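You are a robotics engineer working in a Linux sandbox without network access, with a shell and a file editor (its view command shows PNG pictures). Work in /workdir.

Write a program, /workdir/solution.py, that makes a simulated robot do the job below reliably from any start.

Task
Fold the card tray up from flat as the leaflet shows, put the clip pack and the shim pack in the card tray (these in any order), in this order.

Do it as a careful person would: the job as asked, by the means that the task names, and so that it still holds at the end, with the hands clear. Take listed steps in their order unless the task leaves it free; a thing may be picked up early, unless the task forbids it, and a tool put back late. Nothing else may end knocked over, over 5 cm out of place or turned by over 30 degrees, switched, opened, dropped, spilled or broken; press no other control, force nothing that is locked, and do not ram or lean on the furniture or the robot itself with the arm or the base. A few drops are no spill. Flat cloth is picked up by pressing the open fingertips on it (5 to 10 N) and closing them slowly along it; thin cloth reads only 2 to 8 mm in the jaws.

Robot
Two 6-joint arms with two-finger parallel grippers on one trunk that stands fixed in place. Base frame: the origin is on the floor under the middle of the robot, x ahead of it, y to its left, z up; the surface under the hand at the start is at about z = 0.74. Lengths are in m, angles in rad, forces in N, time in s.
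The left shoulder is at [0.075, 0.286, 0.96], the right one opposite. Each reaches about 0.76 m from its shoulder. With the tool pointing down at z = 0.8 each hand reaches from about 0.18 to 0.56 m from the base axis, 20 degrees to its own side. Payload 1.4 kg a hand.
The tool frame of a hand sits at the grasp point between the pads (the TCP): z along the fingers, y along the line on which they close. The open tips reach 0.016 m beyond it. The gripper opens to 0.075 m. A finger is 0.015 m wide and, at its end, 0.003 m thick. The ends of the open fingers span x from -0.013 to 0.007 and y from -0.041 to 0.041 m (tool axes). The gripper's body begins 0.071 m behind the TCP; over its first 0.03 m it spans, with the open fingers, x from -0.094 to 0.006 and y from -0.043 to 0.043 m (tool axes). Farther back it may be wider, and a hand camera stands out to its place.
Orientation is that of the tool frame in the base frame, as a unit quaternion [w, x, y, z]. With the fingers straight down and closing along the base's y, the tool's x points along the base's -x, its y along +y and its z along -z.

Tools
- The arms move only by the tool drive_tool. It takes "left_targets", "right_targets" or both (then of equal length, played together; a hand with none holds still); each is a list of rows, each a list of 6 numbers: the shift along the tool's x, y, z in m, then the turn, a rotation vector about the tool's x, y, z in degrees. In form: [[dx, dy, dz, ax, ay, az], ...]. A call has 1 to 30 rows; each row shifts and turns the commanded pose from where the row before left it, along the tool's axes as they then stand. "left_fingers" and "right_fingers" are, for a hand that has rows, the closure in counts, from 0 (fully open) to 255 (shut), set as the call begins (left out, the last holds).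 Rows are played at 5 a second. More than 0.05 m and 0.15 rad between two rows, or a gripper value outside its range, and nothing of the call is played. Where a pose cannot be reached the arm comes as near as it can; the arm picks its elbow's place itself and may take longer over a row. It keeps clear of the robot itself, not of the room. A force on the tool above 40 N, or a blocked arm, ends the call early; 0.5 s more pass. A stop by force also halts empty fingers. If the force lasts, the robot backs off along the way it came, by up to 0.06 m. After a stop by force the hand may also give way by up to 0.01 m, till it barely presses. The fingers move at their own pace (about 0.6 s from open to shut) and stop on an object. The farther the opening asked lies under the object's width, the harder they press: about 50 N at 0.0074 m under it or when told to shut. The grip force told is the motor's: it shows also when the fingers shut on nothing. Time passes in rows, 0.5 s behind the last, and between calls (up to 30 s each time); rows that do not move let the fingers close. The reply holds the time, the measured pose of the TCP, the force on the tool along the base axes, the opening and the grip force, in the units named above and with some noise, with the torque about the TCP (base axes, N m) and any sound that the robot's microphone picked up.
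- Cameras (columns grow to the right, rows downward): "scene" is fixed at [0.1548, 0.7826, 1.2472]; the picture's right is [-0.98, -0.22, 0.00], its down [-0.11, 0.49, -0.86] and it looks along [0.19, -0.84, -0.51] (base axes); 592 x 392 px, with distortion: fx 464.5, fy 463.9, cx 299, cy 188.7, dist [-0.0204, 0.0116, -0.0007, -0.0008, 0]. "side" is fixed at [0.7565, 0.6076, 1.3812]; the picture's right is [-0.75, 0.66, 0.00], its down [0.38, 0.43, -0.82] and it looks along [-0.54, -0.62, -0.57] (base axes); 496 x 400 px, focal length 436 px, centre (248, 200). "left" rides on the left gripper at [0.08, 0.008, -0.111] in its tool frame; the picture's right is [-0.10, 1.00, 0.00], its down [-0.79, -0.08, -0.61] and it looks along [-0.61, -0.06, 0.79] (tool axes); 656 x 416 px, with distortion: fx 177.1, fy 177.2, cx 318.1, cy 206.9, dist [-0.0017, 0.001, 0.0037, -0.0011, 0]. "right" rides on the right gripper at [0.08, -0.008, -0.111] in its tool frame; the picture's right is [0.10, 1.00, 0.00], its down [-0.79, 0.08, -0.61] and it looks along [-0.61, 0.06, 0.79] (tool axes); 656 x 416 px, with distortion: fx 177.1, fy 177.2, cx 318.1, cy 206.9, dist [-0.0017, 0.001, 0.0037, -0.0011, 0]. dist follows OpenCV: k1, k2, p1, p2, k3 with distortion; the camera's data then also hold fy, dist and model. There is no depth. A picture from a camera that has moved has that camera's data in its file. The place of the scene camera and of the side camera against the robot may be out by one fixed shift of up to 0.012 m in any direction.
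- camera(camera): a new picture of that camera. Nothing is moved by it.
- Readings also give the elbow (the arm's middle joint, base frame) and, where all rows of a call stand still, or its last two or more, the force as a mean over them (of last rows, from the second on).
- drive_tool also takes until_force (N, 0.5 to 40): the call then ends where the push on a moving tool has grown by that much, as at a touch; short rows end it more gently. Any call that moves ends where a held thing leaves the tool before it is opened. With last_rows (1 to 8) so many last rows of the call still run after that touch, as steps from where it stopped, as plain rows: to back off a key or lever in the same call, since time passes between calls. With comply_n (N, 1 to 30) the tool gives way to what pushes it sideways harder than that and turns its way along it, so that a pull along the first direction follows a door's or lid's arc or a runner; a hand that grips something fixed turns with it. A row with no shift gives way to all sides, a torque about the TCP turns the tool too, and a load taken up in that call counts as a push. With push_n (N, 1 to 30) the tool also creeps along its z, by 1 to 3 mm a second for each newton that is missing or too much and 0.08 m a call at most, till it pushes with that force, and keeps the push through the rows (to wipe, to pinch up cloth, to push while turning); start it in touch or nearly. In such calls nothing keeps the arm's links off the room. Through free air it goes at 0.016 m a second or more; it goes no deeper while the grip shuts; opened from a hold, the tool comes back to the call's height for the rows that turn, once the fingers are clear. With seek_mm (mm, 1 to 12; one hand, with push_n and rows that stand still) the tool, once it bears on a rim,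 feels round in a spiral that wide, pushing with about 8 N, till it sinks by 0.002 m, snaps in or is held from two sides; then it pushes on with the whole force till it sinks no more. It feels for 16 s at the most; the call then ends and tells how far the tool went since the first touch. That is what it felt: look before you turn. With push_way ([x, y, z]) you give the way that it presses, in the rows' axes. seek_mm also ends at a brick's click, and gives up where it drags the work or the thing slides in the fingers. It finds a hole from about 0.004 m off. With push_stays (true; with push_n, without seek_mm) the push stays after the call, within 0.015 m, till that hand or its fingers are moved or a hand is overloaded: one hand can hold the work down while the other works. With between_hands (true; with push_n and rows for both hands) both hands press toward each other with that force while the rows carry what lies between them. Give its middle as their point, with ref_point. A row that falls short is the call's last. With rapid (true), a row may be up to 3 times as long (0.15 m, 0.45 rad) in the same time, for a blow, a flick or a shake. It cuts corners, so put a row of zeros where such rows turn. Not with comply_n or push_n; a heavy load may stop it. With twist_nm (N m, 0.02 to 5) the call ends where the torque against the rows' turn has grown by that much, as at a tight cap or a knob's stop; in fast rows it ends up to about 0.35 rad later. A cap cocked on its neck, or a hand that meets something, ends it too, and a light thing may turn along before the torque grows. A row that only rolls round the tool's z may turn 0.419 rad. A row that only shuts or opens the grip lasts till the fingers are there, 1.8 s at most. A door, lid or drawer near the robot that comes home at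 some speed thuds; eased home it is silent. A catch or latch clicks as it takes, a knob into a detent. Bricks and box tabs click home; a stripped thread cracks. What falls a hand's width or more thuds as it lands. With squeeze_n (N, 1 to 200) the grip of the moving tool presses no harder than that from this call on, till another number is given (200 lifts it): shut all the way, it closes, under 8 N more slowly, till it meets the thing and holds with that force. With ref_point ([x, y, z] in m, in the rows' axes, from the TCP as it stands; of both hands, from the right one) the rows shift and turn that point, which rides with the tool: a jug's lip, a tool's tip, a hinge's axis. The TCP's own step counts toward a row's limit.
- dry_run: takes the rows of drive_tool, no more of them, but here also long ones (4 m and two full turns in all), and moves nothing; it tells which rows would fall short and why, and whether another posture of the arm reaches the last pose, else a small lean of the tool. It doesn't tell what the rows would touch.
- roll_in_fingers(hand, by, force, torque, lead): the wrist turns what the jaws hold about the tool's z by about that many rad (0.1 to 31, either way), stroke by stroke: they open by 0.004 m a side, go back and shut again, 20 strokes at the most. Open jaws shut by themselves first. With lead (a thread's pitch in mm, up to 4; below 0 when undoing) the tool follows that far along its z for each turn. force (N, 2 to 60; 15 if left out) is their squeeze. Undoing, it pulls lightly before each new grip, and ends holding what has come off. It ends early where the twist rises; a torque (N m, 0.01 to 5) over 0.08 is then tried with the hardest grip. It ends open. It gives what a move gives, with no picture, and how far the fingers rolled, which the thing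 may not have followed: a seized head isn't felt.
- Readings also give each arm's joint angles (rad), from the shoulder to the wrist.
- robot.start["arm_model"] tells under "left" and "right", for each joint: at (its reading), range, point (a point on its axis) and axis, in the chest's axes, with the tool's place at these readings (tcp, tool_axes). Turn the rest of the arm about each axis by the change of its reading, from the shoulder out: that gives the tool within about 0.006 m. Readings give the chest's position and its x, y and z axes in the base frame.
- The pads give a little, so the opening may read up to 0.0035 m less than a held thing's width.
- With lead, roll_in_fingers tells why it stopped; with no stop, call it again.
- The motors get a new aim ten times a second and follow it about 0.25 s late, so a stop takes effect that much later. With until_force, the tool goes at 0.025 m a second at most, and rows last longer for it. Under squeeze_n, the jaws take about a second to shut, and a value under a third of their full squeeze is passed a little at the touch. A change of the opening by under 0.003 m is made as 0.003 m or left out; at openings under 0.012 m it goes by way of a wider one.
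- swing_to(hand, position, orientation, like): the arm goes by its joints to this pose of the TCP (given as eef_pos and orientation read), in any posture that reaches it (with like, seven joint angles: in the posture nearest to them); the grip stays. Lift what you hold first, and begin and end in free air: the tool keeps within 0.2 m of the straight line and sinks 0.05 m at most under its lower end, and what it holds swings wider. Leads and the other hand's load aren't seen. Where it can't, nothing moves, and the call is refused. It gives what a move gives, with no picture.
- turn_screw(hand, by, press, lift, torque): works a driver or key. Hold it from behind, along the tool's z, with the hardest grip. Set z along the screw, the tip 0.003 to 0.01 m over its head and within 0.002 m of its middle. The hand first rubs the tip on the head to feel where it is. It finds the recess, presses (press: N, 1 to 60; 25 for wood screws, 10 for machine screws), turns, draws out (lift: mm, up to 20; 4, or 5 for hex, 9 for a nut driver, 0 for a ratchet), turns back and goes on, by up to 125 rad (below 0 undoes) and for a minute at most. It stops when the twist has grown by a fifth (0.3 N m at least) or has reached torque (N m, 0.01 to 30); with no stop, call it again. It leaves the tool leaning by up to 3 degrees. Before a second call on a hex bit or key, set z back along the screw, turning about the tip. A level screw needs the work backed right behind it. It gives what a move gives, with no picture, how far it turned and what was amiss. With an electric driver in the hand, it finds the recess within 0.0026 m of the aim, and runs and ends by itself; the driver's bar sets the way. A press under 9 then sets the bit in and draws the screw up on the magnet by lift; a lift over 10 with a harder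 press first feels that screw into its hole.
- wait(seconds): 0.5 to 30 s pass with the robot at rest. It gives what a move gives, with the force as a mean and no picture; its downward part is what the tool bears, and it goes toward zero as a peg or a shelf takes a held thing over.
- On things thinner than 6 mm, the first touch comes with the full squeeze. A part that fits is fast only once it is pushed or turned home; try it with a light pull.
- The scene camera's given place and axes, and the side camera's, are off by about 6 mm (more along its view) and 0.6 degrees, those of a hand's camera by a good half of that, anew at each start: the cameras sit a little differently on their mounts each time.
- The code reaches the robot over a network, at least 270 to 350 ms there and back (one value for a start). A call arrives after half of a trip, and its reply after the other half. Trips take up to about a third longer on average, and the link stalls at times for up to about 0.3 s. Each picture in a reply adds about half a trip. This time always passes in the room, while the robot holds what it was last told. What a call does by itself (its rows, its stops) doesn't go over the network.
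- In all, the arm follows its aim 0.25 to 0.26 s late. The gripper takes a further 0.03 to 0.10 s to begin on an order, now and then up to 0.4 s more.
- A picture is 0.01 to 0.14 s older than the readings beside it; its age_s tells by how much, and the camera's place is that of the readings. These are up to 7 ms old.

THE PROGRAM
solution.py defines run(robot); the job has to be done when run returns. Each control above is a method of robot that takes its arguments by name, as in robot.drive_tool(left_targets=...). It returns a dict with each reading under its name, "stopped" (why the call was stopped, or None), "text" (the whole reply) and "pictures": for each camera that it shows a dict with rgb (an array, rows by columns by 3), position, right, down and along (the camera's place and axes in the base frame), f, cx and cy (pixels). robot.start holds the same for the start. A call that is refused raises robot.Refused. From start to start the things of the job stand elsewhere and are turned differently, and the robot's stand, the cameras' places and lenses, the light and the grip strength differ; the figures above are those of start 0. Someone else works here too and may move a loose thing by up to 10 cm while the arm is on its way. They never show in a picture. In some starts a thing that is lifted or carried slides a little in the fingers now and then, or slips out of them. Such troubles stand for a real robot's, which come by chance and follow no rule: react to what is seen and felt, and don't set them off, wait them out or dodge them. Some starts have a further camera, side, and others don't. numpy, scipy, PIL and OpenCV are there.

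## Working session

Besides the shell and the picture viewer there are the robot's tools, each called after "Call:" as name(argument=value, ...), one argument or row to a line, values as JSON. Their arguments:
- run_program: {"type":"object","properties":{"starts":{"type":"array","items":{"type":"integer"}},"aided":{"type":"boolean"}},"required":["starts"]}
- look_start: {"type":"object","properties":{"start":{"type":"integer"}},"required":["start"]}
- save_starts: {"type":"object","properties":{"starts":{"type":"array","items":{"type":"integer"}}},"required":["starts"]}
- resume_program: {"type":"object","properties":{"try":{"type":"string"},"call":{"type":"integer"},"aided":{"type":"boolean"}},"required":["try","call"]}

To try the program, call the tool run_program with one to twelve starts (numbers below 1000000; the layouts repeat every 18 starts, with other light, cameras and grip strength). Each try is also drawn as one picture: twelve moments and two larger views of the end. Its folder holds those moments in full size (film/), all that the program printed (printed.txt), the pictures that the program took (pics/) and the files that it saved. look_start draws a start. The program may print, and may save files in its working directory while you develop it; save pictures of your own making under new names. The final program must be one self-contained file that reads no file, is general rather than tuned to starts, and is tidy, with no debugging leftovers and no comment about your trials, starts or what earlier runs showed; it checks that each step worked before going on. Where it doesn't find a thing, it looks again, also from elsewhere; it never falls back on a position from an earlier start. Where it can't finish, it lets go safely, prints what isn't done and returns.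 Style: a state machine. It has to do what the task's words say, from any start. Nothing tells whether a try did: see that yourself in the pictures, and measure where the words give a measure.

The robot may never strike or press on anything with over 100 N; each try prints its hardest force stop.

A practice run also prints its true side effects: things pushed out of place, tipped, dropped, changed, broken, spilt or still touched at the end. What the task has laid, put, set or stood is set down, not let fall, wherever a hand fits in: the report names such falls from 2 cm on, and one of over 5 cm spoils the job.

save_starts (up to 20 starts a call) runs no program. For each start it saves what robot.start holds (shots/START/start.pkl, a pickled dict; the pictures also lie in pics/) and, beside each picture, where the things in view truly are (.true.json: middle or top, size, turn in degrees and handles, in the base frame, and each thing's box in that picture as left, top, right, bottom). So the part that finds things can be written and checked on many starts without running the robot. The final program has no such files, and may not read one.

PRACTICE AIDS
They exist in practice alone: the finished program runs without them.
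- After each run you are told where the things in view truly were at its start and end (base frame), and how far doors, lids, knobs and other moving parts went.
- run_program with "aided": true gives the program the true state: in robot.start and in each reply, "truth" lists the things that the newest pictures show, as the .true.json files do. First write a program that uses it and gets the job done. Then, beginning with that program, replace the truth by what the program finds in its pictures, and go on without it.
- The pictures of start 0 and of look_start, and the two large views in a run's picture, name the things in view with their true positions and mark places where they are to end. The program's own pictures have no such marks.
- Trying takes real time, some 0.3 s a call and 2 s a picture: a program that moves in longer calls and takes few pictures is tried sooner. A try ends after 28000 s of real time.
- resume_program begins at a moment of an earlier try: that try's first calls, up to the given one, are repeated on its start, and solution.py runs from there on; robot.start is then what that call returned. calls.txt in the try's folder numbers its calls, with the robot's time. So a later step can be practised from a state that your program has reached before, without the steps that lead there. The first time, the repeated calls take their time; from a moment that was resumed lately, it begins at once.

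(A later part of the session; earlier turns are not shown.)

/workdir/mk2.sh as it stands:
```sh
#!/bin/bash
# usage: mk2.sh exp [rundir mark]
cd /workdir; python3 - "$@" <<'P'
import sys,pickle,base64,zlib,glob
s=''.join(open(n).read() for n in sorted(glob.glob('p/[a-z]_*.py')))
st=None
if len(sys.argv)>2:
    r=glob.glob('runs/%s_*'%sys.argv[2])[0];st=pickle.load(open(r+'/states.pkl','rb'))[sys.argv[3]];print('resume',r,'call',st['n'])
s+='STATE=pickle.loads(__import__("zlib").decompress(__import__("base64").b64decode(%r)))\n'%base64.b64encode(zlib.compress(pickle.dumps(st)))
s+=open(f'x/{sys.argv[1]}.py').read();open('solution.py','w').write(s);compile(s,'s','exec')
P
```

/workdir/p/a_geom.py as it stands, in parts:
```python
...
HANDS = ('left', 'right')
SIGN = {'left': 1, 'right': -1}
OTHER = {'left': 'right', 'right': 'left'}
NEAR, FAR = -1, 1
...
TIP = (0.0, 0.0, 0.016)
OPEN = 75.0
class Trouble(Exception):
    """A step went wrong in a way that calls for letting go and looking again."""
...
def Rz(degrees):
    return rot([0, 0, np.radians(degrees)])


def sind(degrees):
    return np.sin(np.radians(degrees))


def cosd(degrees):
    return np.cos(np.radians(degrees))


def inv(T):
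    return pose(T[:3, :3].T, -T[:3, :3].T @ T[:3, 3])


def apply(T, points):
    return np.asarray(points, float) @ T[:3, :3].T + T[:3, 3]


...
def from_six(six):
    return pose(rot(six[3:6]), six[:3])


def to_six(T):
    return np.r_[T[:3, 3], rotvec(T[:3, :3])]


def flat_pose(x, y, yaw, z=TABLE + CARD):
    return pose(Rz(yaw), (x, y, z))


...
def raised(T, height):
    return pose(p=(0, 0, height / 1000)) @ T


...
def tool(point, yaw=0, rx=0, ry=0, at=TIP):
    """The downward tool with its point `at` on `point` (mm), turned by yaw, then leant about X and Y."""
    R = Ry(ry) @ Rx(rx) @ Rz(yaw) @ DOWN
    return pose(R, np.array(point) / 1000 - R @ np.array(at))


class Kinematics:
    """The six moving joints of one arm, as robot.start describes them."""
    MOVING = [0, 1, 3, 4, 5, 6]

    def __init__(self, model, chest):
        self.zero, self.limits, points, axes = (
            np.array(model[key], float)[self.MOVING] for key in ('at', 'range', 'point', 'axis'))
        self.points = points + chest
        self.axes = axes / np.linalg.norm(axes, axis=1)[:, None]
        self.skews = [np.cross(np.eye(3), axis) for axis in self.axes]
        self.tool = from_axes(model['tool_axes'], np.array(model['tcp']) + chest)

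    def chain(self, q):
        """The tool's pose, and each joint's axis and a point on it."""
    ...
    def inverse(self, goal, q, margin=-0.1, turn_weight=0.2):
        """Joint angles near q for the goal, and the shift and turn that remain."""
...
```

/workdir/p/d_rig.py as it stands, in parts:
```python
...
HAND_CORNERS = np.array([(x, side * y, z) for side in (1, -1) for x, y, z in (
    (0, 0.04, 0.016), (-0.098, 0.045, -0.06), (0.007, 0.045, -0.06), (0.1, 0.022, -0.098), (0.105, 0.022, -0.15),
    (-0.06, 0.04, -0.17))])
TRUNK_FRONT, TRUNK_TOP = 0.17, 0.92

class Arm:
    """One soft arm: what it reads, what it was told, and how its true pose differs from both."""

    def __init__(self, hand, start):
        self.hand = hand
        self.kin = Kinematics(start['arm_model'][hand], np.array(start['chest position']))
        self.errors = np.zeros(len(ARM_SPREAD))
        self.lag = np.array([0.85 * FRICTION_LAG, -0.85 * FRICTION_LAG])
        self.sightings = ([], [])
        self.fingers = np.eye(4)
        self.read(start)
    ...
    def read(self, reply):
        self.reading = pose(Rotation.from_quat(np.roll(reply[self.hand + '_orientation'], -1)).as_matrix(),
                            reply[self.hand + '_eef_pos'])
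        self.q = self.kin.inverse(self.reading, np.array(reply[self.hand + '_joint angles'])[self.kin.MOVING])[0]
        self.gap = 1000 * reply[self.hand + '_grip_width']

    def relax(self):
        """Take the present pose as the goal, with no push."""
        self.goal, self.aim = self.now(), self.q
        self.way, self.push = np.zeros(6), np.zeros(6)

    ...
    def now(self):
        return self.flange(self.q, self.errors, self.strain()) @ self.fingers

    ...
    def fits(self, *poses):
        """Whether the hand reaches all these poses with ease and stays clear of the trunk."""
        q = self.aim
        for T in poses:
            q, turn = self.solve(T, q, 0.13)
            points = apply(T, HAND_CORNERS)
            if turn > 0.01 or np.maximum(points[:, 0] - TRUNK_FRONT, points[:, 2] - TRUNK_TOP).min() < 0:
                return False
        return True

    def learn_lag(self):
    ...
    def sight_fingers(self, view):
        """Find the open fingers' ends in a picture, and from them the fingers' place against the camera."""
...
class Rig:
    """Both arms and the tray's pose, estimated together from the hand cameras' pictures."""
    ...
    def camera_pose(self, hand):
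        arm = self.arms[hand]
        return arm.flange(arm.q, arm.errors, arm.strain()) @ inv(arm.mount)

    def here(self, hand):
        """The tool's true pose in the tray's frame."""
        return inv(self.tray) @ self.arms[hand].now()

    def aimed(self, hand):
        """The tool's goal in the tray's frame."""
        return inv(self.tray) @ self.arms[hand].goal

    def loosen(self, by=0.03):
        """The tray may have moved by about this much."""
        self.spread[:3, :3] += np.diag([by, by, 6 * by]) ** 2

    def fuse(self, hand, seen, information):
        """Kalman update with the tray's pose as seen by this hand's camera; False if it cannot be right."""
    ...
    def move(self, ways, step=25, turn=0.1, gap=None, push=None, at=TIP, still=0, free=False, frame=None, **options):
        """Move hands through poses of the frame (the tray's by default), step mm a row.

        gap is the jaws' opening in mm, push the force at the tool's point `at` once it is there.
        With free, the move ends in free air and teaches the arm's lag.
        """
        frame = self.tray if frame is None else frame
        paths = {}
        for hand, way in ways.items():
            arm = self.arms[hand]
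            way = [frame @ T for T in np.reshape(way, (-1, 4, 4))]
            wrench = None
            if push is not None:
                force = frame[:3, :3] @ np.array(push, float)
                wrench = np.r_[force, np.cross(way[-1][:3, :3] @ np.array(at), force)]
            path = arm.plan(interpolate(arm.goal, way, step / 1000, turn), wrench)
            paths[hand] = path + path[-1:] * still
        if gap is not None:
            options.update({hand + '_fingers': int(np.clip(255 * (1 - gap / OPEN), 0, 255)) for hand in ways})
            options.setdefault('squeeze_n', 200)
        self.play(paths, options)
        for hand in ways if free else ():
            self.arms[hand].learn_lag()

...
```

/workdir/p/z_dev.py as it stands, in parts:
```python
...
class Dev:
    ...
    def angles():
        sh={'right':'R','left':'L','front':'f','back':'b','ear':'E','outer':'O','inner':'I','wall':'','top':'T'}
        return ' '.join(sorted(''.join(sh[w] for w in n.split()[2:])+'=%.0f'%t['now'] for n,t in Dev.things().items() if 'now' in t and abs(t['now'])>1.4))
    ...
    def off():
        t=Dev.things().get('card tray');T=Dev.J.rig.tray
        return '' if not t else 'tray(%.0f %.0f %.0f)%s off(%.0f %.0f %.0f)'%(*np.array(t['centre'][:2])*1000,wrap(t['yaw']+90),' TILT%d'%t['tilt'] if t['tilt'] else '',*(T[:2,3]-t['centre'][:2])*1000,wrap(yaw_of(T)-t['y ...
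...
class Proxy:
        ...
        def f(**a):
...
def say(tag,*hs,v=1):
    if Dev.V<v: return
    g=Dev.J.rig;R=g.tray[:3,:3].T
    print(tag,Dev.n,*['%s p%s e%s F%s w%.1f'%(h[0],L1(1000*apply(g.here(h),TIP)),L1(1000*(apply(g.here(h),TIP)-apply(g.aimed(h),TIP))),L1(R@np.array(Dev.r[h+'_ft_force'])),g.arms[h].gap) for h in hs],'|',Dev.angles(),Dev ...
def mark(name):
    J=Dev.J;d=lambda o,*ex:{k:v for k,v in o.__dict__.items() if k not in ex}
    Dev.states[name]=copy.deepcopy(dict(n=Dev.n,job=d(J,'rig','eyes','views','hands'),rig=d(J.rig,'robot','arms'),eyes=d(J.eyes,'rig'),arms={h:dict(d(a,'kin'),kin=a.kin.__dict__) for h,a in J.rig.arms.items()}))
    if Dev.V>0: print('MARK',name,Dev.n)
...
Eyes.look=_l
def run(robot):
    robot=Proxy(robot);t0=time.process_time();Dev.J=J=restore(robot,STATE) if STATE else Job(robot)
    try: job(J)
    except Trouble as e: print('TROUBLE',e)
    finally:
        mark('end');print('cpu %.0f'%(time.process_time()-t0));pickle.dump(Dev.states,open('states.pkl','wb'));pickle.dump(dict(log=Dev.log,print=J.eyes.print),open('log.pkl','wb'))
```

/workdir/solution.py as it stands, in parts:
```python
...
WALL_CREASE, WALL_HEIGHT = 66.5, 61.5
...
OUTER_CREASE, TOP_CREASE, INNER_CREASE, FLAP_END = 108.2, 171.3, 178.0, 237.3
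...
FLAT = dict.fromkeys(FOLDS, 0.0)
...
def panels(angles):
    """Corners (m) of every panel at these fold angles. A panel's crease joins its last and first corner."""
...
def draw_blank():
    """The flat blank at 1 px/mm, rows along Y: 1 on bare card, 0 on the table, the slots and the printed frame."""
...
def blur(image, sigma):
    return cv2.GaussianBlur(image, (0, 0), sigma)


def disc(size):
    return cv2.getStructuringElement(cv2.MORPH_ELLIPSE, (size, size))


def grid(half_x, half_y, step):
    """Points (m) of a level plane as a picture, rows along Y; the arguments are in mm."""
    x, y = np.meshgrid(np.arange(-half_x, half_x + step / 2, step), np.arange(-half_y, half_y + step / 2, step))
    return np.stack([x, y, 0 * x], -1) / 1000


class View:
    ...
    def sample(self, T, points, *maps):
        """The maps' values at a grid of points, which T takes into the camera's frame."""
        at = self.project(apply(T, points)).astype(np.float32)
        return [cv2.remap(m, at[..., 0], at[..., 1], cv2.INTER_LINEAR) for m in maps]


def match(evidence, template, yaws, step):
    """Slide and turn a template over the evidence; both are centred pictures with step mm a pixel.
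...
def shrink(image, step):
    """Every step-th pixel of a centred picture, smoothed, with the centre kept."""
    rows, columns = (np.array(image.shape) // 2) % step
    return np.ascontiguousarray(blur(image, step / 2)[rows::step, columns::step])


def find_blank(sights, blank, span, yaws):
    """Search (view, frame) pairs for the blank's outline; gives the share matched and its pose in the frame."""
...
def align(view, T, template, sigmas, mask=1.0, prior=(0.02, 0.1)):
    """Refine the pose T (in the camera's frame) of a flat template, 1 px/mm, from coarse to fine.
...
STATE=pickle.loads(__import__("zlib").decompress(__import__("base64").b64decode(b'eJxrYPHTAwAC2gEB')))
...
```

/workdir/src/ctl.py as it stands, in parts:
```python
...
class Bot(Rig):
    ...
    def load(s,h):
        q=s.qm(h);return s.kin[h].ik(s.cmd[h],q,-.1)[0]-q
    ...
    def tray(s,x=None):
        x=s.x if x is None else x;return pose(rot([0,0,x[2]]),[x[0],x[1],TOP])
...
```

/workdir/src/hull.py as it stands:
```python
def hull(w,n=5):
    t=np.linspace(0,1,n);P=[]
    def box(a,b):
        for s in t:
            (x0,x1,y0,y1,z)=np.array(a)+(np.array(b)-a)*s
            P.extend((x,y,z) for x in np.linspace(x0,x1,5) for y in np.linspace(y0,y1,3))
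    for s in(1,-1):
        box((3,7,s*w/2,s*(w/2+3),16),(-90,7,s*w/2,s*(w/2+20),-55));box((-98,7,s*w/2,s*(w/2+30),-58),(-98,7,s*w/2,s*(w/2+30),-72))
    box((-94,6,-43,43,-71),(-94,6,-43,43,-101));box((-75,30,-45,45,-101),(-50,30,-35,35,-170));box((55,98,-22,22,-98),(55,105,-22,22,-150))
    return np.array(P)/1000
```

```bash
cd /workdir/p && python3 - <<'P'
s=open('a_geom.py').read()
s=s.replace("""        self.points = points + chest
""","""        self.limits[2, 0] = self.ELBOW_STRETCHED
        self.points = points + chest
""").replace("""    MOVING = [0, 1, 3, 4, 5, 6]
""","""    MOVING = [0, 1, 3, 4, 5, 6]
    ELBOW_STRETCHED = 0.45
""")
open('a_geom.py','w').write(s)
s=open('d_rig.py').read()
s=s.replace("""        q = self.aim
        for T in poses:
            q, turn = self.solve(T, q, 0.13)
            points = apply(T, HAND_CORNERS)
            if turn > 0.01 or np.maximum(points[:, 0] - TRUNK_FRONT, points[:, 2] - TRUNK_TOP).min() < 0:
                return False
        return True
""","""        corners = np.vstack([apply(T, HAND_CORNERS) for T in poses])
        if np.maximum(corners[:, 0] - TRUNK_FRONT, corners[:, 2] - TRUNK_TOP).min() < 0:
            return False
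        q = self.aim
        for T in poses:
            q, turn = self.solve(T, q, 0.11)
            if turn > 0.01:
                return False
        return True
""")
s=s.replace("paths[hand] = path + path[-1:] * still","paths[hand] = path + path[-1:] * (still + 2 * free)")
s=s.replace("""

class Arm:""",'''

def apart(a, b):
    """Room between two hands at the poses a and b, along the line between them."""
    way = a[:3, 3] - b[:3, 3]
    way /= np.linalg.norm(way)
    return (apply(a, HAND_CORNERS) @ way).min() - (apply(b, HAND_CORNERS) @ way).max()


class Arm:''',1)
open('d_rig.py','w').write(s)
P
cat > e_eyes.py <<'E'
# ---------------------------------------------------------------- keeping track of the tray

BASE_GRID = grid(62, 104, 1)
BASE_PATCH = np.s_[260 - 104:260 + 105, 150 - 62:150 + 63]


def ink(card, size):
    """Thin marks on the card, and where there is card around them."""
    ground = cv2.morphologyEx(card, cv2.MORPH_CLOSE, disc(size))
    return ground - card, cv2.erode(cv2.morphologyEx(card, cv2.MORPH_CLOSE, disc(size + 2)), disc(3)) > 0.6


class Eyes:
    """Keeps track of the tray: its pose, its folds and the print on its base."""

    def __init__(self, rig):
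        self.rig = rig
        self.blank = draw_blank()
        self.print_sum, self.print_weight = 1e-3 * self.blank[BASE_PATCH], 1e-3
        self.angles = dict(FLAT)

    def flat(self):
        return self.angles == FLAT

    def find(self, views):
        """Search the whole bench for the flat blank."""
        bench = flat_pose(0.42, 0, 0)
        share, found = find_blank([(view, inv(view.pose) @ bench) for view in views], self.blank,
                                  (420, 650), np.arange(-90, 90, 4))
        if share > 0.3:
            self.rig.tray = bench @ found
            self.rig.loosen()
        return share > 0.3

    def look(self, hand):
        """Measure the tray's pose with this hand's camera. Gives the picture, or None if it is not seen."""
        view = self.rig.view(hand)
        self.rig.arms[hand].sight_fingers(view)
        expected = inv(view.pose) @ self.rig.tray
        for wide in (False, True):
            T, information = (self.by_outline if self.flat() else self.by_print)(view, expected, wide)
            for _ in range(0 if T is None else 2):
                if self.rig.fuse(hand, T, information):
                    view.pose, view.tray = self.rig.camera_pose(hand), T
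                    if self.flat():
                        self.learn_print(view)
                    return view
                self.rig.loosen(0.1)
        return None

    def by_outline(self, view, T, wide):
        if wide:
            T = T @ find_blank([(view, T)], self.blank, (300, 400), np.arange(-32, 33, 4))[1]
        T, self.quality, information = align(view, T, self.blank, [12, 12, 8, 8, 5, 5, 3, 2, 1.5, 1])
        return (T, information) if self.quality > 0.8 else (None, None)

    def learn_print(self, view):
        seen, clear = view.sample(view.tray, BASE_GRID, np.clip(view.card, -0.3, 1.3), view.clear)
        eye = inv(view.tray)[:3, 3]
        sharpness = (0.15 * eye[2] / ((BASE_GRID - eye) ** 2).sum(-1)) ** 3
        weight = (sharpness * (clear > 0.99) * ink(seen, 11)[1]).astype(np.float32)
        if (weight > 0).mean() > 0.3:
            self.print_sum = self.print_sum + weight * seen / np.median(seen[weight > 0])
            self.print_weight = self.print_weight + weight
            self.blank[BASE_PATCH] = self.print_sum / self.print_weight

    def by_print(self, view, T, wide):
        step, reach, turn = (2, 150, 40) if wide else (2, 45, 16)
        seen, clear = view.sample(T, grid(62 + reach + reach % 2, 104 + reach + reach % 2, step),
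                                  np.clip(blur(view.card, 0.7), -0.3, 1.6), view.clear)
        marks, on_card = ink(seen, 7)
        marks = np.minimum(marks, 0.6) * on_card * (clear > 0.99)
        wanted = ink(shrink(self.blank[BASE_PATCH], step), 7)[0]
        T = T @ match(marks - blur(marks, 4), wanted - blur(wanted, 4), np.arange(-turn, turn + 1, 2), step)[1]
        seen, = view.sample(T, BASE_GRID, view.card)
        T, self.quality, information = align(view, T, self.blank[BASE_PATCH], [2, 2, 1.5, 1, 1],
                                             self.open_floor(T) * ink(seen, 11)[1], (0.01, 0.04))
        return (T, information) if self.quality > 0.6 else (None, None)

    def open_floor(self, T):
        """The part of the base that no raised panel hides from the camera."""
        eye = inv(T)[:3, 3]
        mask = np.ones(BASE_GRID.shape[:2], np.uint8)
        for name, corners in panels(self.angles).items():
            if name != 'base' and corners[:, 2].max() < eye[2] - 0.01:
                shadow = eye + (corners - eye) * eye[2] / (eye[2] - corners[:, 2:])
                cv2.fillPoly(mask, [np.round((shadow - BASE_GRID[0, 0])[:, :2] * 1000).astype(np.int32)], 0)
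        return cv2.erode(mask, disc(7))


E
cat > f_ops.py <<'E'
# ---------------------------------------------------------------- what the hands do

BASE = pose()
HOVER = 86


class Crease:
    """Poses of a hand whose jaws close across a crease, given by its inner fingertip.

    out runs outwards from the crease and up from the base (mm); tilt raises the outer finger.
    """

    def __init__(self, outwards, point, yaw, leans):
        self.frame = pose(Rz(outwards), np.array(point) / 1000)
        self.yaw, self.leans = yaw, leans

    @classmethod
    def of_wall(cls, hand, side, along, leans):
        s = SIGN[hand]
        return cls(90 - 90 * side, (side * WALL_CREASE, s * along, 0), -90 * s * side, -s * side * np.array(leans))

    @classmethod
    def of_end(cls, hand):
        s = SIGN[hand]
        return cls(90 * s, (-10, 0, 0), -90 * s, (0, 0))

    def finger(self, gap):
        return np.array((0.004, np.sign(self.yaw) * gap / 2000, TIP[2]))

    def pose(self, out, up, tilt, gap):
        lean = np.interp(tilt, (0, 42), self.leans)
        return self.frame @ tool((out, 0, up), self.yaw, lean, -tilt, self.finger(gap))

    def where(self, T, gap):
        return 1000 * apply(inv(self.frame) @ T, self.finger(gap))[[0, 2]]


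class Hands:
    """The single moves of the job. Each begins and ends with the hands above the tray."""

    def __init__(self, rig, eyes):
        self.rig, self.eyes = rig, eyes

    def gap(self, hand):
        return self.rig.arms[hand].gap

    def rest(self, *hands):
        self.rig.move({hand: tool((310, SIGN[hand] * 300, 900), -SIGN[hand] * 20) for hand in hands},
                      40, 0.13, frame=BASE, free=True)

    def hover(self, hand, T, gap):
        """Go to a pose above the tray, and see that the tray is still there."""
        rig = self.rig
        rig.move({hand: T}, 35, 0.13, gap=gap, free=True)
        before = rig.tray
        self.eyes.look(hand)
        moved = to_six(inv(before) @ rig.tray)
        if np.linalg.norm(moved[:3]) > 0.03 or abs(moved[5]) > 0.2:
            raise Trouble('the tray has moved')
        rig.move({hand: T}, free=True)

    def reach(self, hand, crease, out, up, tilt, width, press=None, finger=None, **options):
        """Put the inner fingertip of jaws that are `width` apart at a place by the crease."""
        self.rig.move({hand: crease.pose(out, up, tilt, width)}, push=None if press is None else (0, 0, -press),
                      at=crease.finger(width if finger is None else finger), **options)

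    def hold(self, hand, x, y, ry=-10):
        """Press the base onto the table with the closed fingers."""
        T = tool((x, SIGN[hand] * y, -1), 0, -SIGN[hand] * 15, ry)
        self.hover(hand, raised(T, HOVER), 0)
        self.rig.move({hand: raised(T, 10)}, 20, free=True)
        self.rig.move({hand: T}, 3, push=(0, 0, -4))
        self.rig.move({hand: T}, push=(0, 0, -17), still=1)
        self.rig.loosen(0.005)

    def lift(self, hand, height=HOVER):
        T = self.rig.aimed(hand)
        self.rig.move({hand: raised(T, 4)}, 1, push=(0, 0, 0))
        self.rig.move({hand: raised(T, height)}, 20)

    def drag(self, target):
        """Slide the tray towards the target with a closed finger of each hand pressed on it."""
        rig = self.rig
        way = to_six(inv(rig.tray) @ target)
        way = from_six(way / max(1, np.linalg.norm(way[:3]) / 0.15, abs(way[5]) / 0.45))
        touch = self.drag_points(way)
        before = rig.tray
        rig.move({hand: raised(T, HOVER) for hand, T in touch.items()}, 35, 0.13, gap=0, free=True)
        for hand in HANDS:
            self.eyes.look(hand)
        if np.linalg.norm(rig.tray[:3, 3] - before[:3, 3]) > 0.025:
            return
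        rig.move({hand: raised(T, 12) for hand, T in touch.items()}, 15, free=True)
        rig.move(touch, 3, push=(0, 0, -6), still=1)
        start = [apply(rig.arms[hand].now(), TIP) for hand in HANDS]
        pull = 2.5 * way[:2, 3] / max(np.linalg.norm(way[:2, 3]), 0.005)
        touch = {hand: way @ T for hand, T in touch.items()}
        rig.move(touch, 10, 0.05, push=(*pull, -6), still=2)
        end = [apply(rig.arms[hand].now(), TIP) for hand in HANDS]
        rig.move(touch, push=(0, 0, -5), still=1)
        rig.move({hand: raised(T, 12) for hand, T in touch.items()}, 4, push=(0, 0, 0))
        rig.move({hand: raised(T, HOVER) for hand, T in touch.items()}, 20, free=True)
        start, end = (flat_pose(*(a + b)[:2] / 2, np.degrees(np.arctan2(*(a - b)[1::-1]))) for a, b in (start, end))
        rig.tray = end @ inv(start) @ rig.tray
        rig.loosen()
        for hand in HANDS:
            self.eyes.look(hand)

    def drag_points(self, way):
        """For each hand, a pose on the card that it can follow all the way."""
        rig = self.rig
        if self.eyes.flat():
            options = list(itertools.product((130, 70, 10), (-10, -25, 0, -38), (0, -50, 50, -100, 100), (0, 45, 80)))
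        else:
            options = list(itertools.product((70,), (-10, -20, -30), (-15, -35), (0,)))
        good = {hand: [] for hand in HANDS}
        for y, ry, x, yaw in options:
            for hand, s in SIGN.items():
                T = tool((x, s * y, -1), -s * yaw, -s * 15, ry)
                if rig.arms[hand].fits(*[rig.tray @ A @ raised(T, z) for A in (BASE, way) for z in (0, HOVER)]):
                    good[hand].append(T)
                    for other in good[OTHER[hand]]:
                        if apart(T, other) > 0.04:
                            return {hand: T, OTHER[hand]: other}
        raise Trouble('the tray is out of reach')

    def calibrate(self, hand):
        """Look at the blank from poses like those of the work to come."""
        s = SIGN[hand]
        for x, y, z, yaw, lean, ry in ((-10, 200, 55, 0, 45, 0), (-10, 190, 35, 0, 0, 0), (0, 140, 50, 90, 35, 0),
                                       (-90, 70, 35, 90, 10, 0), (80, 70, 40, 90, 20, -15),
                                       (-15, 50, 40, 0, 15, -15), (0, 50, 70, 10, 5, 0)):
            T = tool((x, s * y, z), -s * yaw, -s * lean, ry)
            if self.rig.arms[hand].fits(self.rig.tray @ T):
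                self.rig.move({hand: T}, 35, 0.13, gap=OPEN, free=True)
                self.eyes.look(hand)
        self.rest(hand)

    def pinch_wall(self, hand, side):
        """Press beside the crease with one finger and tip the flat wall up by its edge with the other."""
        rig, crease = self.rig, Crease.of_wall(hand, side, 70, (10, 0) if side == FAR else (10, 30))
        self.hover(hand, crease.pose(-7, HOVER, 8, OPEN), OPEN)
        self.hover(hand, crease.pose(-7, 40, 0, OPEN), OPEN)
        rig.move({hand: crease.pose(-7, 9, -3, OPEN)}, 15, free=True)
        self.reach(hand, crease, -7, -1, -3, OPEN, 4, 0, step=3)
        self.reach(hand, crease, -7, -1, -3, OPEN, 24, 30, still=1)
        self.reach(hand, crease, -7, -1, -3, OPEN, gap=0, squeeze_n=18, still=1)
        say('pinch', hand)
        out, tilt = min(0, 60 - self.gap(hand)), 0
        for step in (14, 28, 42):
            if self.gap(hand) < 52:
                break
            tilt = step
            self.reach(hand, crease, out, -1, tilt, self.gap(hand) + 2, np.interp(tilt, (15, 42), (24, 17)),
                       turn=0.04, gap=0, squeeze_n=18 + tilt / 100)
            say('lift%d' % tilt, hand)
        if self.gap(hand) > 48:
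            rig.wait(6)
        self.reach(hand, crease, out, 1, tilt, self.gap(hand) + 2, 0, gap=OPEN, still=2)
        rig.move({hand: [crease.pose(out - 6, up, max(8, 0.6 * tilt), OPEN) for up in (30, HOVER)]}, 15)

    def raise_wall(self, hand, side, angle):
        """Close the jaws on a slanting wall till it stands between them, then bend it well past upright."""
        rig, crease = self.rig, Crease.of_wall(hand, side, 65, (17, 17))
        height, span = WALL_HEIGHT * sind(angle), WALL_HEIGHT * cosd(angle)
        out = (span - OPEN) / 2
        self.hover(hand, crease.pose(out, HOVER, 0, OPEN), OPEN)
        rig.move({hand: crease.pose(out, 9, 0, OPEN)}, 20, free=True)
        self.reach(hand, crease, out, -1, 0, OPEN, 6, 0, step=3)
        for gap in np.linspace(span, 0, 5)[:-1]:
            slope = max(angle, np.degrees(np.arctan2(height, max(gap, 0.7 * height))))
            up = WALL_HEIGHT * sind(slope) - height
            out = WALL_HEIGHT * cosd(slope) - gap / 2 if gap > 0.7 * height else up * cosd(slope) / sind(slope) + gap / 2
            self.reach(hand, crease, out, up - 1, 0, 0, 6, gap=gap, squeeze_n=50, step=5, still=1)
            say('w%d' % gap, hand, v=2)
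        self.reach(hand, crease, 5, up, 0, 0, 6, gap=0, squeeze_n=50, step=6, still=2)
        say('shut', hand)
        gap = self.gap(hand)
        up = crease.where(rig.here(hand), gap)[1]
        slopes = np.arange(20, 91.0)
        slope = slopes[np.argmin(abs((WALL_HEIGHT * sind(slopes) - up) * cosd(slopes) / sind(slopes) - max(gap - 2.4, 0)))]
        out = up * cosd(slope) / sind(slope)
        for tilt, press in ((0.1, 9), (35, 9), (0, 1)) if gap > 0.8 else ():
            self.reach(hand, crease, out * cosd(tilt) - up * sind(tilt), out * sind(tilt) + up * cosd(tilt), tilt,
                       self.gap(hand), press, turn=0.06, step=6, still=2, gap=0, squeeze_n=50 + tilt / 50)
            tilt > 1 and say('over', hand)
        self.reach(hand, crease, 18, up, 0, 0, 0, gap=57, step=7, still=2)
        self.reach(hand, crease, 25, HOVER, 5, 0, step=20)

    def break_wall(self, hand, side, top):
        """Press a standing wall far down into the tray, so that it springs back to about upright."""
        rig, s, radius = self.rig, SIGN[hand], 47

        def at(x, z):
            return tool((side * x, s * 62, z), -s * 90, -s * 22)

        def behind(angle):
            return at(WALL_CREASE + radius * cosd(angle) + 4 * sind(angle), radius * sind(angle) - 1.5 * cosd(angle) - 1.5)

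        def force(angle):
            return 620 / radius * np.clip((angle - 64) / 60, 0, 1) * np.array([-0.6 * side * sind(angle), 0, cosd(angle)])

        self.hover(hand, at(118, HOVER), 0)
        rig.move({hand: [at(118, 40), at(100, 42)]}, 15)
        for angle in (90, 115, top):
            rig.move({hand: behind(angle)}, 6, push=force(angle), still=1)
        say('flat', hand)
        rig.wait(3)
        rig.move({hand: behind(115)}, 10, push=force(90))
        rig.move({hand: [behind(90), at(90, 50), at(95, HOVER)]}, 12, push=(0, 0, 0))

    def fold_ear(self, hand, side):
        """Sweep an ear round into the tray, nearly back onto its wall."""
        rig, s, slant = self.rig, SIGN[hand], 14 if side == NEAR else 5

        def at(x, y, ry=0, z=24):
            return tool((side * x, s * y, z), -s * 90, -s * 40, side * ry)

        self.hover(hand, at(112, 149, slant, HOVER), 0)
        rig.move({hand: at(112, 149, slant)}, 20, free=True)
        rig.move({hand: [at(55, 150, slant), at(36, 148, slant), at(24, 139, slant), at(22, 122, slant / 2),
                         at(24, 92), at(34, 72, -10), at(49, 66, -15)]}, 12, still=2)
        say('ear', hand)
        rig.move({hand: [at(28, 85, -5), at(23, 112), at(23, 130, 0, 50), at(24, 140, 0, HOVER)]}, 13, free=True)

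    def pinch_flap(self, hand):
        """Tip the inner wall of a flat end flap up, enough for a finger to get under it."""
        rig, crease = self.rig, Crease.of_end(hand)
        self.hover(hand, crease.pose(INNER_CREASE - 3, 72, 0, OPEN), OPEN)
        rig.move({hand: crease.pose(INNER_CREASE - 3, 10, -3, OPEN)}, 20, free=True)
        self.reach(hand, crease, INNER_CREASE - 3, -1, -3, OPEN, 3, 0, step=3)
        self.reach(hand, crease, INNER_CREASE - 26, -1, -3, OPEN, 3, 0, step=5, still=1)
        self.reach(hand, crease, INNER_CREASE - 18, -1, -3, OPEN, 24, 30, still=1)
        self.reach(hand, crease, INNER_CREASE - 18, -1, -3, OPEN, gap=0, squeeze_n=14, still=1)
        say('pinch', hand)
        out = FLAP_END - 2 - self.gap(hand)
        for tilt in (9, 17, 26):
            self.reach(hand, crease, out, -1, tilt, self.gap(hand) + 2, np.interp(tilt, (15, 42), (24, 17)),
                       turn=0.04, gap=0, squeeze_n=14 + tilt / 100)
        say('lift', hand)
        rig.wait(4)
        self.reach(hand, crease, out + 3, 1, 26, self.gap(hand) + 2, 0, gap=OPEN, still=2)
        rig.move({hand: [crease.pose(out + 6, 30, 15, OPEN), crease.pose(out + 10, 70, 0, OPEN)]}, 15, free=True)

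    def raise_flap(self, hand):
        """Slide the closed fingers under the end flap and stand it up against the ears."""
        rig, crease = self.rig, Crease.of_end(hand)

        def at(out, up):
            return crease.pose(out, up, -46, 0)

        rig.move({hand: at(257, 55)}, gap=0, free=True)
        rig.move({hand: at(254, 9)}, 15, free=True)
        rig.move({hand: at(252, 0)}, 4, push=(0, 0, -2))
        rig.move({hand: at(224, 0)}, 8)
        rig.move({hand: [at(202, 24), at(178, 58), at(146, 84), at(110, 98)]}, 12, push=(0, 0, 0))
        say('plough', hand)

    def roll(self, hand, *stages):
        """Stages of (out, up, lean, gap, pull inwards, press down) for the inner fingertip at an end."""
        crease = Crease.of_end(hand)
        for out, up, lean, gap, pull, press in stages:
            self.rig.move({hand: crease.pose(out, up, -lean, gap)}, 8, 0.06, gap=gap,
                          push=(0, -SIGN[hand] * pull, -press), at=crease.finger(gap), still=1)
            say('roll', hand, v=2)

    def grip_wall(self, hand, side, tilt):
        """Take a long wall between the jaws and stand it `tilt` past upright."""
        def at(x, z, ry=0):
            return tool((side * x, SIGN[hand] * 62, z), -SIGN[hand] * 90, -SIGN[hand] * 25, side * ry)

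        self.rig.move({hand: at(72, 90)}, gap=46, free=True)
        self.rig.move({hand: at(70, 24)}, free=True)
        self.rig.move({hand: at(67.2 - 0.3 * tilt, 24, -tilt)}, gap=0, squeeze_n=60, still=3)
        say('grip', hand)

    def release_wall(self, hand):
        self.rig.move({hand: self.rig.aimed(hand)}, push=(0, 0, 0), gap=37, still=3)
        self.rig.move({hand: raised(self.rig.aimed(hand), 68)}, 20)

    def roll_end(self, hand):
        """Roll the raised flap over the ears and press its tabs home; the other hand squares the long walls."""
        rig, other, crease = self.rig, OTHER[hand], Crease.of_end(hand)
        self.roll(hand, (98, 102, 46, 30, 0, 0), (77, 99, 40, 60, 2, 2), (60, 80, 25, 60, 3, 3))
        say('r1', hand)
        self.lift(other, 90)
        self.grip_wall(other, NEAR, 4)
        self.release_wall(other)
        self.grip_wall(other, FAR, -1)
        rig.move({other: rig.aimed(other)}, push=(0, 0, -10), still=2)
        mark('gripped' + hand)
        self.roll(hand, (54, 62, 10, 60, 3, 5), (56, 45, 0, 57, 3, 6), (63, 31, 0, 49, 2, 6), (75, 24, 0, 36, 1, 6))
        say('r2', hand)
        rig.clicks = 0
        for press in (12, 17):
            self.reach(hand, crease, 104, 19, 0, 0, 7, gap=0, step=12, still=4)
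            say('shut', hand)
            self.reach(hand, crease, 101, 19, 0, 9, 5, 0, gap=0, squeeze_n=6, still=4)
            for up, force in ((16, press - 3), (12, press), (9, press + 2)):
                if not rig.clicks:
                    self.reach(hand, crease, 101, up, 0, 9, force, 0, still=3)
                    say('slide', hand)
            if rig.clicks:
                break
        self.reach(hand, crease, 101, 16, 0, 9, 0, still=2)
        self.reach(hand, crease, 90, 16, 0, 30, gap=30, still=4)
        self.reach(hand, crease, 82, HOVER, 0, 46, gap=46, step=15)
        self.release_wall(other)
        return rig.clicks > 0


E
cat > g_job.py <<'E'
# ---------------------------------------------------------------- the job

class Job:
    def __init__(self, robot):
        self.rig = Rig(robot)
        self.eyes = Eyes(self.rig)
        self.hands = Hands(self.rig, self.eyes)
        self.fixed_cameras = [name for name in robot.start['pictures'] if name not in HANDS]

    def survey(self):
        rig = self.rig
        self.views = []
        for x, y, z, yaw in ((300, 330, 935, 35), (330, 170, 935, 0), (400, 200, 920, -25)):
            rig.move({h: tool((x, SIGN[h] * y, z), -SIGN[h] * yaw) for h in HANDS}, 40, 0.13, gap=OPEN,
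                     frame=BASE, free=True)
            if not self.views:
                self.views = [rig.view(name) for name in self.fixed_cameras]
            self.views += [rig.view(hand) for hand in HANDS]
            if self.eyes.find(self.views):
                for hand in HANDS:
                    self.eyes.look(hand)

    def centre(self, slack=1.0):
        for _ in range(5):
            x, y, _, _, _, yaw = to_six(inv(self.work) @ self.rig.tray)
            if max(abs(x) / 0.012, abs(y) / 0.02, abs(yaw) / 0.06) < slack:
                return
            self.hands.drag(self.work)
            self.hands.rest(*HANDS)
            slack = 1.0

    def inspect(self, hand):
        s = SIGN[hand]
        self.hands.rest(OTHER[hand])
        self.rig.loosen()
        self.rig.move({hand: tool((-15, s * 60, 100), 0, -s * 8)}, 35, 0.13, gap=0, free=True)
        return self.eyes.look(hand)


E
cd /workdir; python3 - <<'P'
s=open('p/z_dev.py').read()
s=s.replace("pickle.dump(dict(log=Dev.log,print=J.eyes.print)","pickle.dump(dict(log=Dev.log,blank=J.eyes.blank)")
s=s.replace("""def run(robot):""","""def true_angles(truth,tray):
    A={};T={t['name']:t for t in truth or []}
    for n,t in T.items():
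        if 'now' not in t: continue
        x,y,_=apply(inv(tray),t['pivot']);side=1 if x>0 else -1;end=1 if y>0 else -1
        A[('ear',side,end) if 'ear' in n else ('outer',end) if 'outer' in n else ('inner',end) if 'inner' in n else ('top',end) if 'top' in n else ('wall',side)]=t['now']
    return A
def print(*a,_p=print,**k):
    with open('trace.txt','a') as f: _p(*a,file=f)
    if Dev.loud or str(a[0]).startswith(('*','TROUBLE','STOP')): _p(*a,**k)
Dev.loud=True
def run(robot):
    Dev.loud=False""")
open('p/z_dev.py','w').write(s)
P
cat > x/fold.py <<'E'
def check(J,h,tag,**exp):
    J.eyes.angles.update({k:v for k,v in true_angles(Dev.truth,J.rig.tray).items()})
    J.inspect(h);J.eyes.angles.update(true_angles(Dev.truth,J.rig.tray));print('*',tag,Dev.n,Dev.angles(),Dev.off());mark(tag);J.centre(1.8)
def job(J):
    H=J.hands;A=J.eyes.angles
    if not STATE:
        J.survey();T=J.rig.tray;J.work=flat_pose(np.clip(T[0,3]-.07,.39,.42),np.clip(T[1,3],-.02,.06),0);J.centre();H.rest(*HANDS)
        for h in HANDS: H.calibrate(h)
        mark('cal')
    h='left' if J.work[1,3]>=0 else 'right';o=OTHER[h]
    for side in(NEAR,FAR):
        for k in range(3):
            if A['wall',side]<12: H.pinch_wall(h,side);check(J,h,'pinch%d_%d'%(side,k))
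        for k in range(2):
            if 12<=A['wall',side]<50: H.raise_wall(h,side,A['wall',side]);check(J,h,'raise%d_%d'%(side,k))
        if A['wall',side]<50: return
    for side in(NEAR,FAR):
        if max(A['ear',s,e] for s in(1,-1) for e in(1,-1))<30 and A['wall',side]<78:
            H.rest(h);H.hold(o,*((14,56,-10) if side==NEAR else(-25,56,-17)));H.break_wall(h,side,150);H.rest(h);H.lift(o);check(J,o,'break%d'%side)
    for h in HANDS:
        o=OTHER[h];s=SIGN[h]
        if min(A['ear',side,s] for side in(1,-1))<45:
            H.rest(h);H.hold(o,-5,45)
            for side in(FAR,NEAR):
                if A['ear',side,s]<45: H.fold_ear(h,side);A.update(true_angles(Dev.truth,J.rig.tray))
            H.rest(h);H.lift(o);check(J,o,'ears'+h)
    for h in HANDS:
        o=OTHER[h];s=SIGN[h]
        if A['outer',s]>85: continue
        H.rest(h);H.hold(o,-15,60)
        for k in range(3):
            if A['inner',s]+A['top',s]<5: H.pinch_flap(h);J.eyes.look(h);A.update(true_angles(Dev.truth,J.rig.tray));print('* flap',Dev.n,Dev.angles())
        mark('flap'+h);H.raise_flap(h);mark('plough'+h);ok=H.roll_end(h);H.rest(h);check(J,o,'end'+h)
        if not ok: return
E
./mk2.sh fold
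cat > sim2.py <<'P'
# offline reach/clearance check with a perfect robot
import sys,pickle,json
from scipy.spatial import cKDTree
exec(open('/workdir/solution.py').read());exec(open('/workdir/src/hull.py').read())
class Fake:
    Refused=KeyError
    def __init__(s,n): s.start=pickle.load(open(f'shots/{n}/start.pkl','rb'));s.r={k:v for k,v in s.start.items() if k!='pictures'};s.M={}
    def wait(s,**k): return s.r
    def drive_tool(s,**a):
        rig=Dev.J.rig;P={h:rig.arms[h].command for h in HANDS};Q={h:rig.arms[h].q for h in HANDS};m=dict(jc=9,body=9,hh=9,turn=0)
        for h in HANDS:
            if h+'_fingers' in a: s.r[h+'_grip_width']=(.075*(1-a[h+'_fingers']/255)+.002*(a.get('squeeze_n',200)<100)) if a.get('squeeze_n',200)>25 else .062 if a['squeeze_n']>10 else .009
        for k in range(max(len(a.get(h+'_targets',[])) for h in HANDS)):
            C={}
            for h in HANDS:
                A=rig.arms[h]
                if h+'_targets' in a:
                    r=np.array(a[h+'_targets'][k]);assert np.linalg.norm(r[:3])<.05 and np.linalg.norm(r[3:])<8.59;P[h]=P[h]@from_six(np.r_[r[:3],np.radians(r[3:])]);Q[h]=A.kin.inverse(P[h],Q[h])[0]
                    m['jc']=min(m['jc'],np.minimum(Q[h]-A.kin.limits[:,0],A.kin.limits[:,1]-Q[h]).min())
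                H=apply(P[h],hull(1000*s.r[h+'_grip_width']));m['body']=min(m['body'],np.maximum(H[:,0]-.155,H[:,2]-.91).min());J=A.kin.chain(Q[h])[2]
                C[h]=H,np.array([J[2]+(J[3]-J[2])*t for t in np.linspace(0,1,8)]+[(J[3]+J[4])/2,J[4],J[5]])
            d=lambda a,b:cKDTree(a).query(b)[0].min();(x,b),(c,e)=C.values();m['hh']=min(m['hh'],d(x,c),d(x,e)-.04,d(b,c)-.04,d(b,e)-.08)
        for h in HANDS:
            s.r[h+'_eef_pos']=P[h][:3,3];s.r[h+'_orientation']=np.roll(Rotation.from_matrix(P[h][:3,:3]).as_quat(),1);s.r[h+'_joint angles']=np.insert(Q[h],2,0)
        for k in m: s.M[k]=min(s.M.get(k,9),m[k])
        return s.r
def setup(n,tray):
    R=Fake(n);J=Dev.J=Job(R);J.rig.tray=tray;Eyes.look=lambda *a,**k:True;Arm.learn_lag=lambda s:None;Dev.V=0;J.hands.rest(*HANDS);return R,J
_solve=Arm.solve
def solve(s,T,q,margin=.05):
    q,t=_solve(s,T,q,margin)
    if margin==.05: M=Dev.J.rig.robot.M;M['turn']=max(M.get('turn2',0),t);M['turn2']=M['turn']
    return q,t
Arm.solve=solve
def trial(R,J,name,f):
    R.M.clear()
    try: f()
    except Trouble as e:
        for a in J.rig.arms.values(): a.relax()
        J.hands.rest(*HANDS);return name+':'+str(e)
    M=R.M;b=['%s%.3f'%(k,M[k]) for k,t in(('jc',.01),('body',.005),('hh',.028)) if M.get(k,9)<t]+(['turn%.0f'%(57.3*M['turn2'])] if M.get('turn2',0)>.02 else [])
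    return name+':'+','.join(b) if b else ''
if __name__=='__main__':
  for a in sys.argv[1:]:
    x,y,yaw=map(float,a.split(','));R,J=setup(6,flat_pose(x,y,yaw));H=J.hands;h='left';o='right';out=[]
    T=lambda n,f:out.append(trial(R,J,n,f))
    T('cal',lambda:H.calibrate(h))
    for side in(NEAR,FAR):
        T('pinch%d'%side,lambda:(H.pinch_wall(h,side),J.inspect(h)));T('raise%d'%side,lambda:(H.raise_wall(h,side,27),J.inspect(h)))
    for side in(NEAR,FAR): T('break%d'%side,lambda:(H.rest(h),H.hold(o,*((14,56,-10) if side==NEAR else(-25,56,-17))),H.break_wall(h,side,150),H.rest(h),H.lift(o),J.inspect(o)))
    for h,o in(HANDS,HANDS[::-1]):
        T('ears'+h,lambda:(H.rest(h),H.hold(o,-5,45),H.fold_ear(h,FAR),H.fold_ear(h,NEAR),H.rest(h),H.lift(o),J.inspect(o)))
        T('end'+h,lambda:(H.rest(h),H.hold(o,-15,60),H.pinch_flap(h),H.raise_flap(h),H.roll_end(h),H.rest(h),J.inspect(o)))
    print(a,*[x for x in out if x],flush=True)
P
time (python3 sim2.py .37,0,0 .39,0,0 .42,0,0 .44,0,0 .42,.06,6 > /tmp/f1 & python3 sim2.py .39,.09,0 .42,-.035,0 .39,0,6 .39,0,-6 .42,0,-6 >/tmp/f2; wait); cat /tmp/f1 /tmp/f2
```

```text
.37,0,0
.39,0,0
.42,0,0
.44,0,0 pinch1:turn3 break1:turn3
.42,.06,6 earsright:turn1
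.39,.09,0
.42,-.035,0 pinch1:turn3 break1:turn2
.39,0,6
.39,0,-6
.42,0,-6 pinch1:turn1 break1:turn2
real	1m54.666s
user	2m56.382s
sys	0m0.911s
```

Call:
run_program(
  starts=[16],
  aided=true,
)

```text
start 16: the program ran to its end; ended at 387 s after 191 calls; force stops 1, the hardest at 40 N; side effects: ct tray is still touched; ct tray back is still touched; picture: runs/062_start16/film.png
truly, at the start (base frame, m): card tray middle [0.491, -0.005, 0.741], turned -88.0 degrees; clip pack middle [0.378, 0.345, 0.753], turned -70.0 degrees; card tray inside top [0.495, -0.005, 0.743], turned -88.0 degrees; shim pack middle [0.518, -0.352, 0.751], turned 29.0 degrees; card tray right front ear middle [0.398, -0.142, 0.741], turned to 0.0 degrees (shut 90.0, open 0.0); card tray front wall middle [0.393, -0.007, 0.741], turned to 0.0 degrees (shut 90.0, open 0.0); card tray left front ear middle [0.391, 0.127, 0.741], turned to 0.0 degrees (shut 90.0, open 0.0); card tray right outer wall middle [0.495, -0.145, 0.741], turned to 0.0 degrees (shut 90.0, open 0.0); card tray right wall top middle [0.496, -0.18, 0.741], turned to 0.0 degrees (shut 90.0, open 0.0); card tray right inner wall middle [0.497, -0.214, 0.741], turned to 0.0 degrees (shut 90.0, open 0.0); card tray left outer wall middle [0.487, 0.135, 0.741], turned to 0.0 degrees (shut 90.0, open 0.0); card tray left wall top middle [0.486, 0.17, 0.741], turned to 0.0 degrees (shut 90.0, open 0.0); card tray left inner wall middle [0.485, 0.204, 0.741], turned to 0.0 degrees (shut 90.0, open 0.0); card tray right back ear middle [0.591, -0.137, 0.741], turned to 0.0 degrees (shut 90.0, open 0.0); card tray back wall middle [0.589, -0.002, 0.741], turned to 0.0 degrees (shut 90.0,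 open 0.0); card tray left back ear middle [0.584, 0.133, 0.741], turned to 0.0 degrees (shut 90.0, open 0.0)
truly, at the end (base frame, m): card tray middle [0.417, 0.004, 0.742], turned -91.0 degrees; clip pack middle [0.378, 0.345, 0.753], turned -70.0 degrees; card tray inside top [0.421, 0.003, 0.743], turned -91.0 degrees; shim pack middle [0.518, -0.352, 0.751], turned 29.0 degrees; card tray right back ear middle [0.468, -0.133, 0.769], turned to 0.0 degrees (shut 90.0, open 0.0); card tray back wall middle [0.471, 0.002, 0.771], turned to 113.2 degrees (shut 90.0, open 0.0); card tray right outer wall middle [0.414, -0.136, 0.742], turned to 0.6 degrees (shut 90.0, open 0.0); card tray right wall top middle [0.413, -0.171, 0.742], turned to -0.0 degrees (shut 90.0, open 0.0); card tray right inner wall middle [0.412, -0.206, 0.742], turned to -0.0 degrees (shut 90.0, open 0.0); card tray right front ear middle [0.333, -0.129, 0.768], turned to -0.0 degrees (shut 90.0, open 0.0); card tray front wall middle [0.336, 0.005, 0.77], turned to 62.5 degrees (shut 90.0, open 0.0); card tray left back ear middle [0.474, 0.137, 0.769], turned to -0.1 degrees (shut 90.0, open 0.0); card tray left outer wall middle [0.42, 0.144, 0.742], turned to 0.0 degrees (shut 90.0, open 0.0); card tray left front ear middle [0.339, 0.14, 0.768], turned to 0.0 degrees (shut 90.0, open 0.0); card tray left inner wall middle [0.421, 0.213, 0.742], turned to -0.0 degrees (shut 90.0, open 0.0); card tray left wall top middle [0.421, 0.178, 0.742], turned to 0.0 degrees (shut 90.0, open 0.0)
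truly, parts that move: card tray right front ear turns from 90 (shut) to 0 (open) degrees: 0 at the start, 0 to 0 on the way, -0 at the end; card tray front wall turns from 90 (shut) to 0 (open) degrees: 0 at the start, 0 to 123 on the way, 62.5 at the end; card tray left front ear turns from 90 (shut) to 0 (open) degrees: 0 at the start, 0 to 0 on the way, 0 at the end; card tray right outer wall turns from 90 (shut) to 0 (open) degrees: 0 at the start, 0 to 1.1 on the way, 0.6 at the end; card tray right wall top turns from 90 (shut) to 0 (open) degrees: 0 at the start, 0 to 0.1 on the way, -0 at the end; card tray right inner wall turns from 90 (shut) to 0 (open) degrees: 0 at the start, -0.1 to 0 on the way, -0 at the end; card tray left outer wall turns from 90 (shut) to 0 (open) degrees: 0 at the start, 0 to 0.1 on the way, 0 at the end; card tray left wall top turns from 90 (shut) to 0 (open) degrees: 0 at the start, 0 to 0 on the way, 0 at the end
* pinch-1_0 79 f=22 tray(429 -9 0) off(-4 -14 -1)
* raise-1_0 97 f=64 tray(427 -7 1) off(-3 -13 -2)
* pinch1_0 116 b=9 f=64 tray(417 0 0) off(-2 -13 -2)
* pinch1_1 135 b=28 f=64 tray(405 3 -2) off(-2 -12 -2)
* raise1_0 154 b=44 f=63 tray(399 11 -4) off(-2 -12 -1)
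STOP 191 stopped in row 5 (right hand): the force on the tool passed its limit at 40 N (the readings are from after the
TROUBLE stopped in row 5 (right hand): the force on the tool passed its limit at 40 N (the readings are from after the stop); the commanded pose is now the measured one
```

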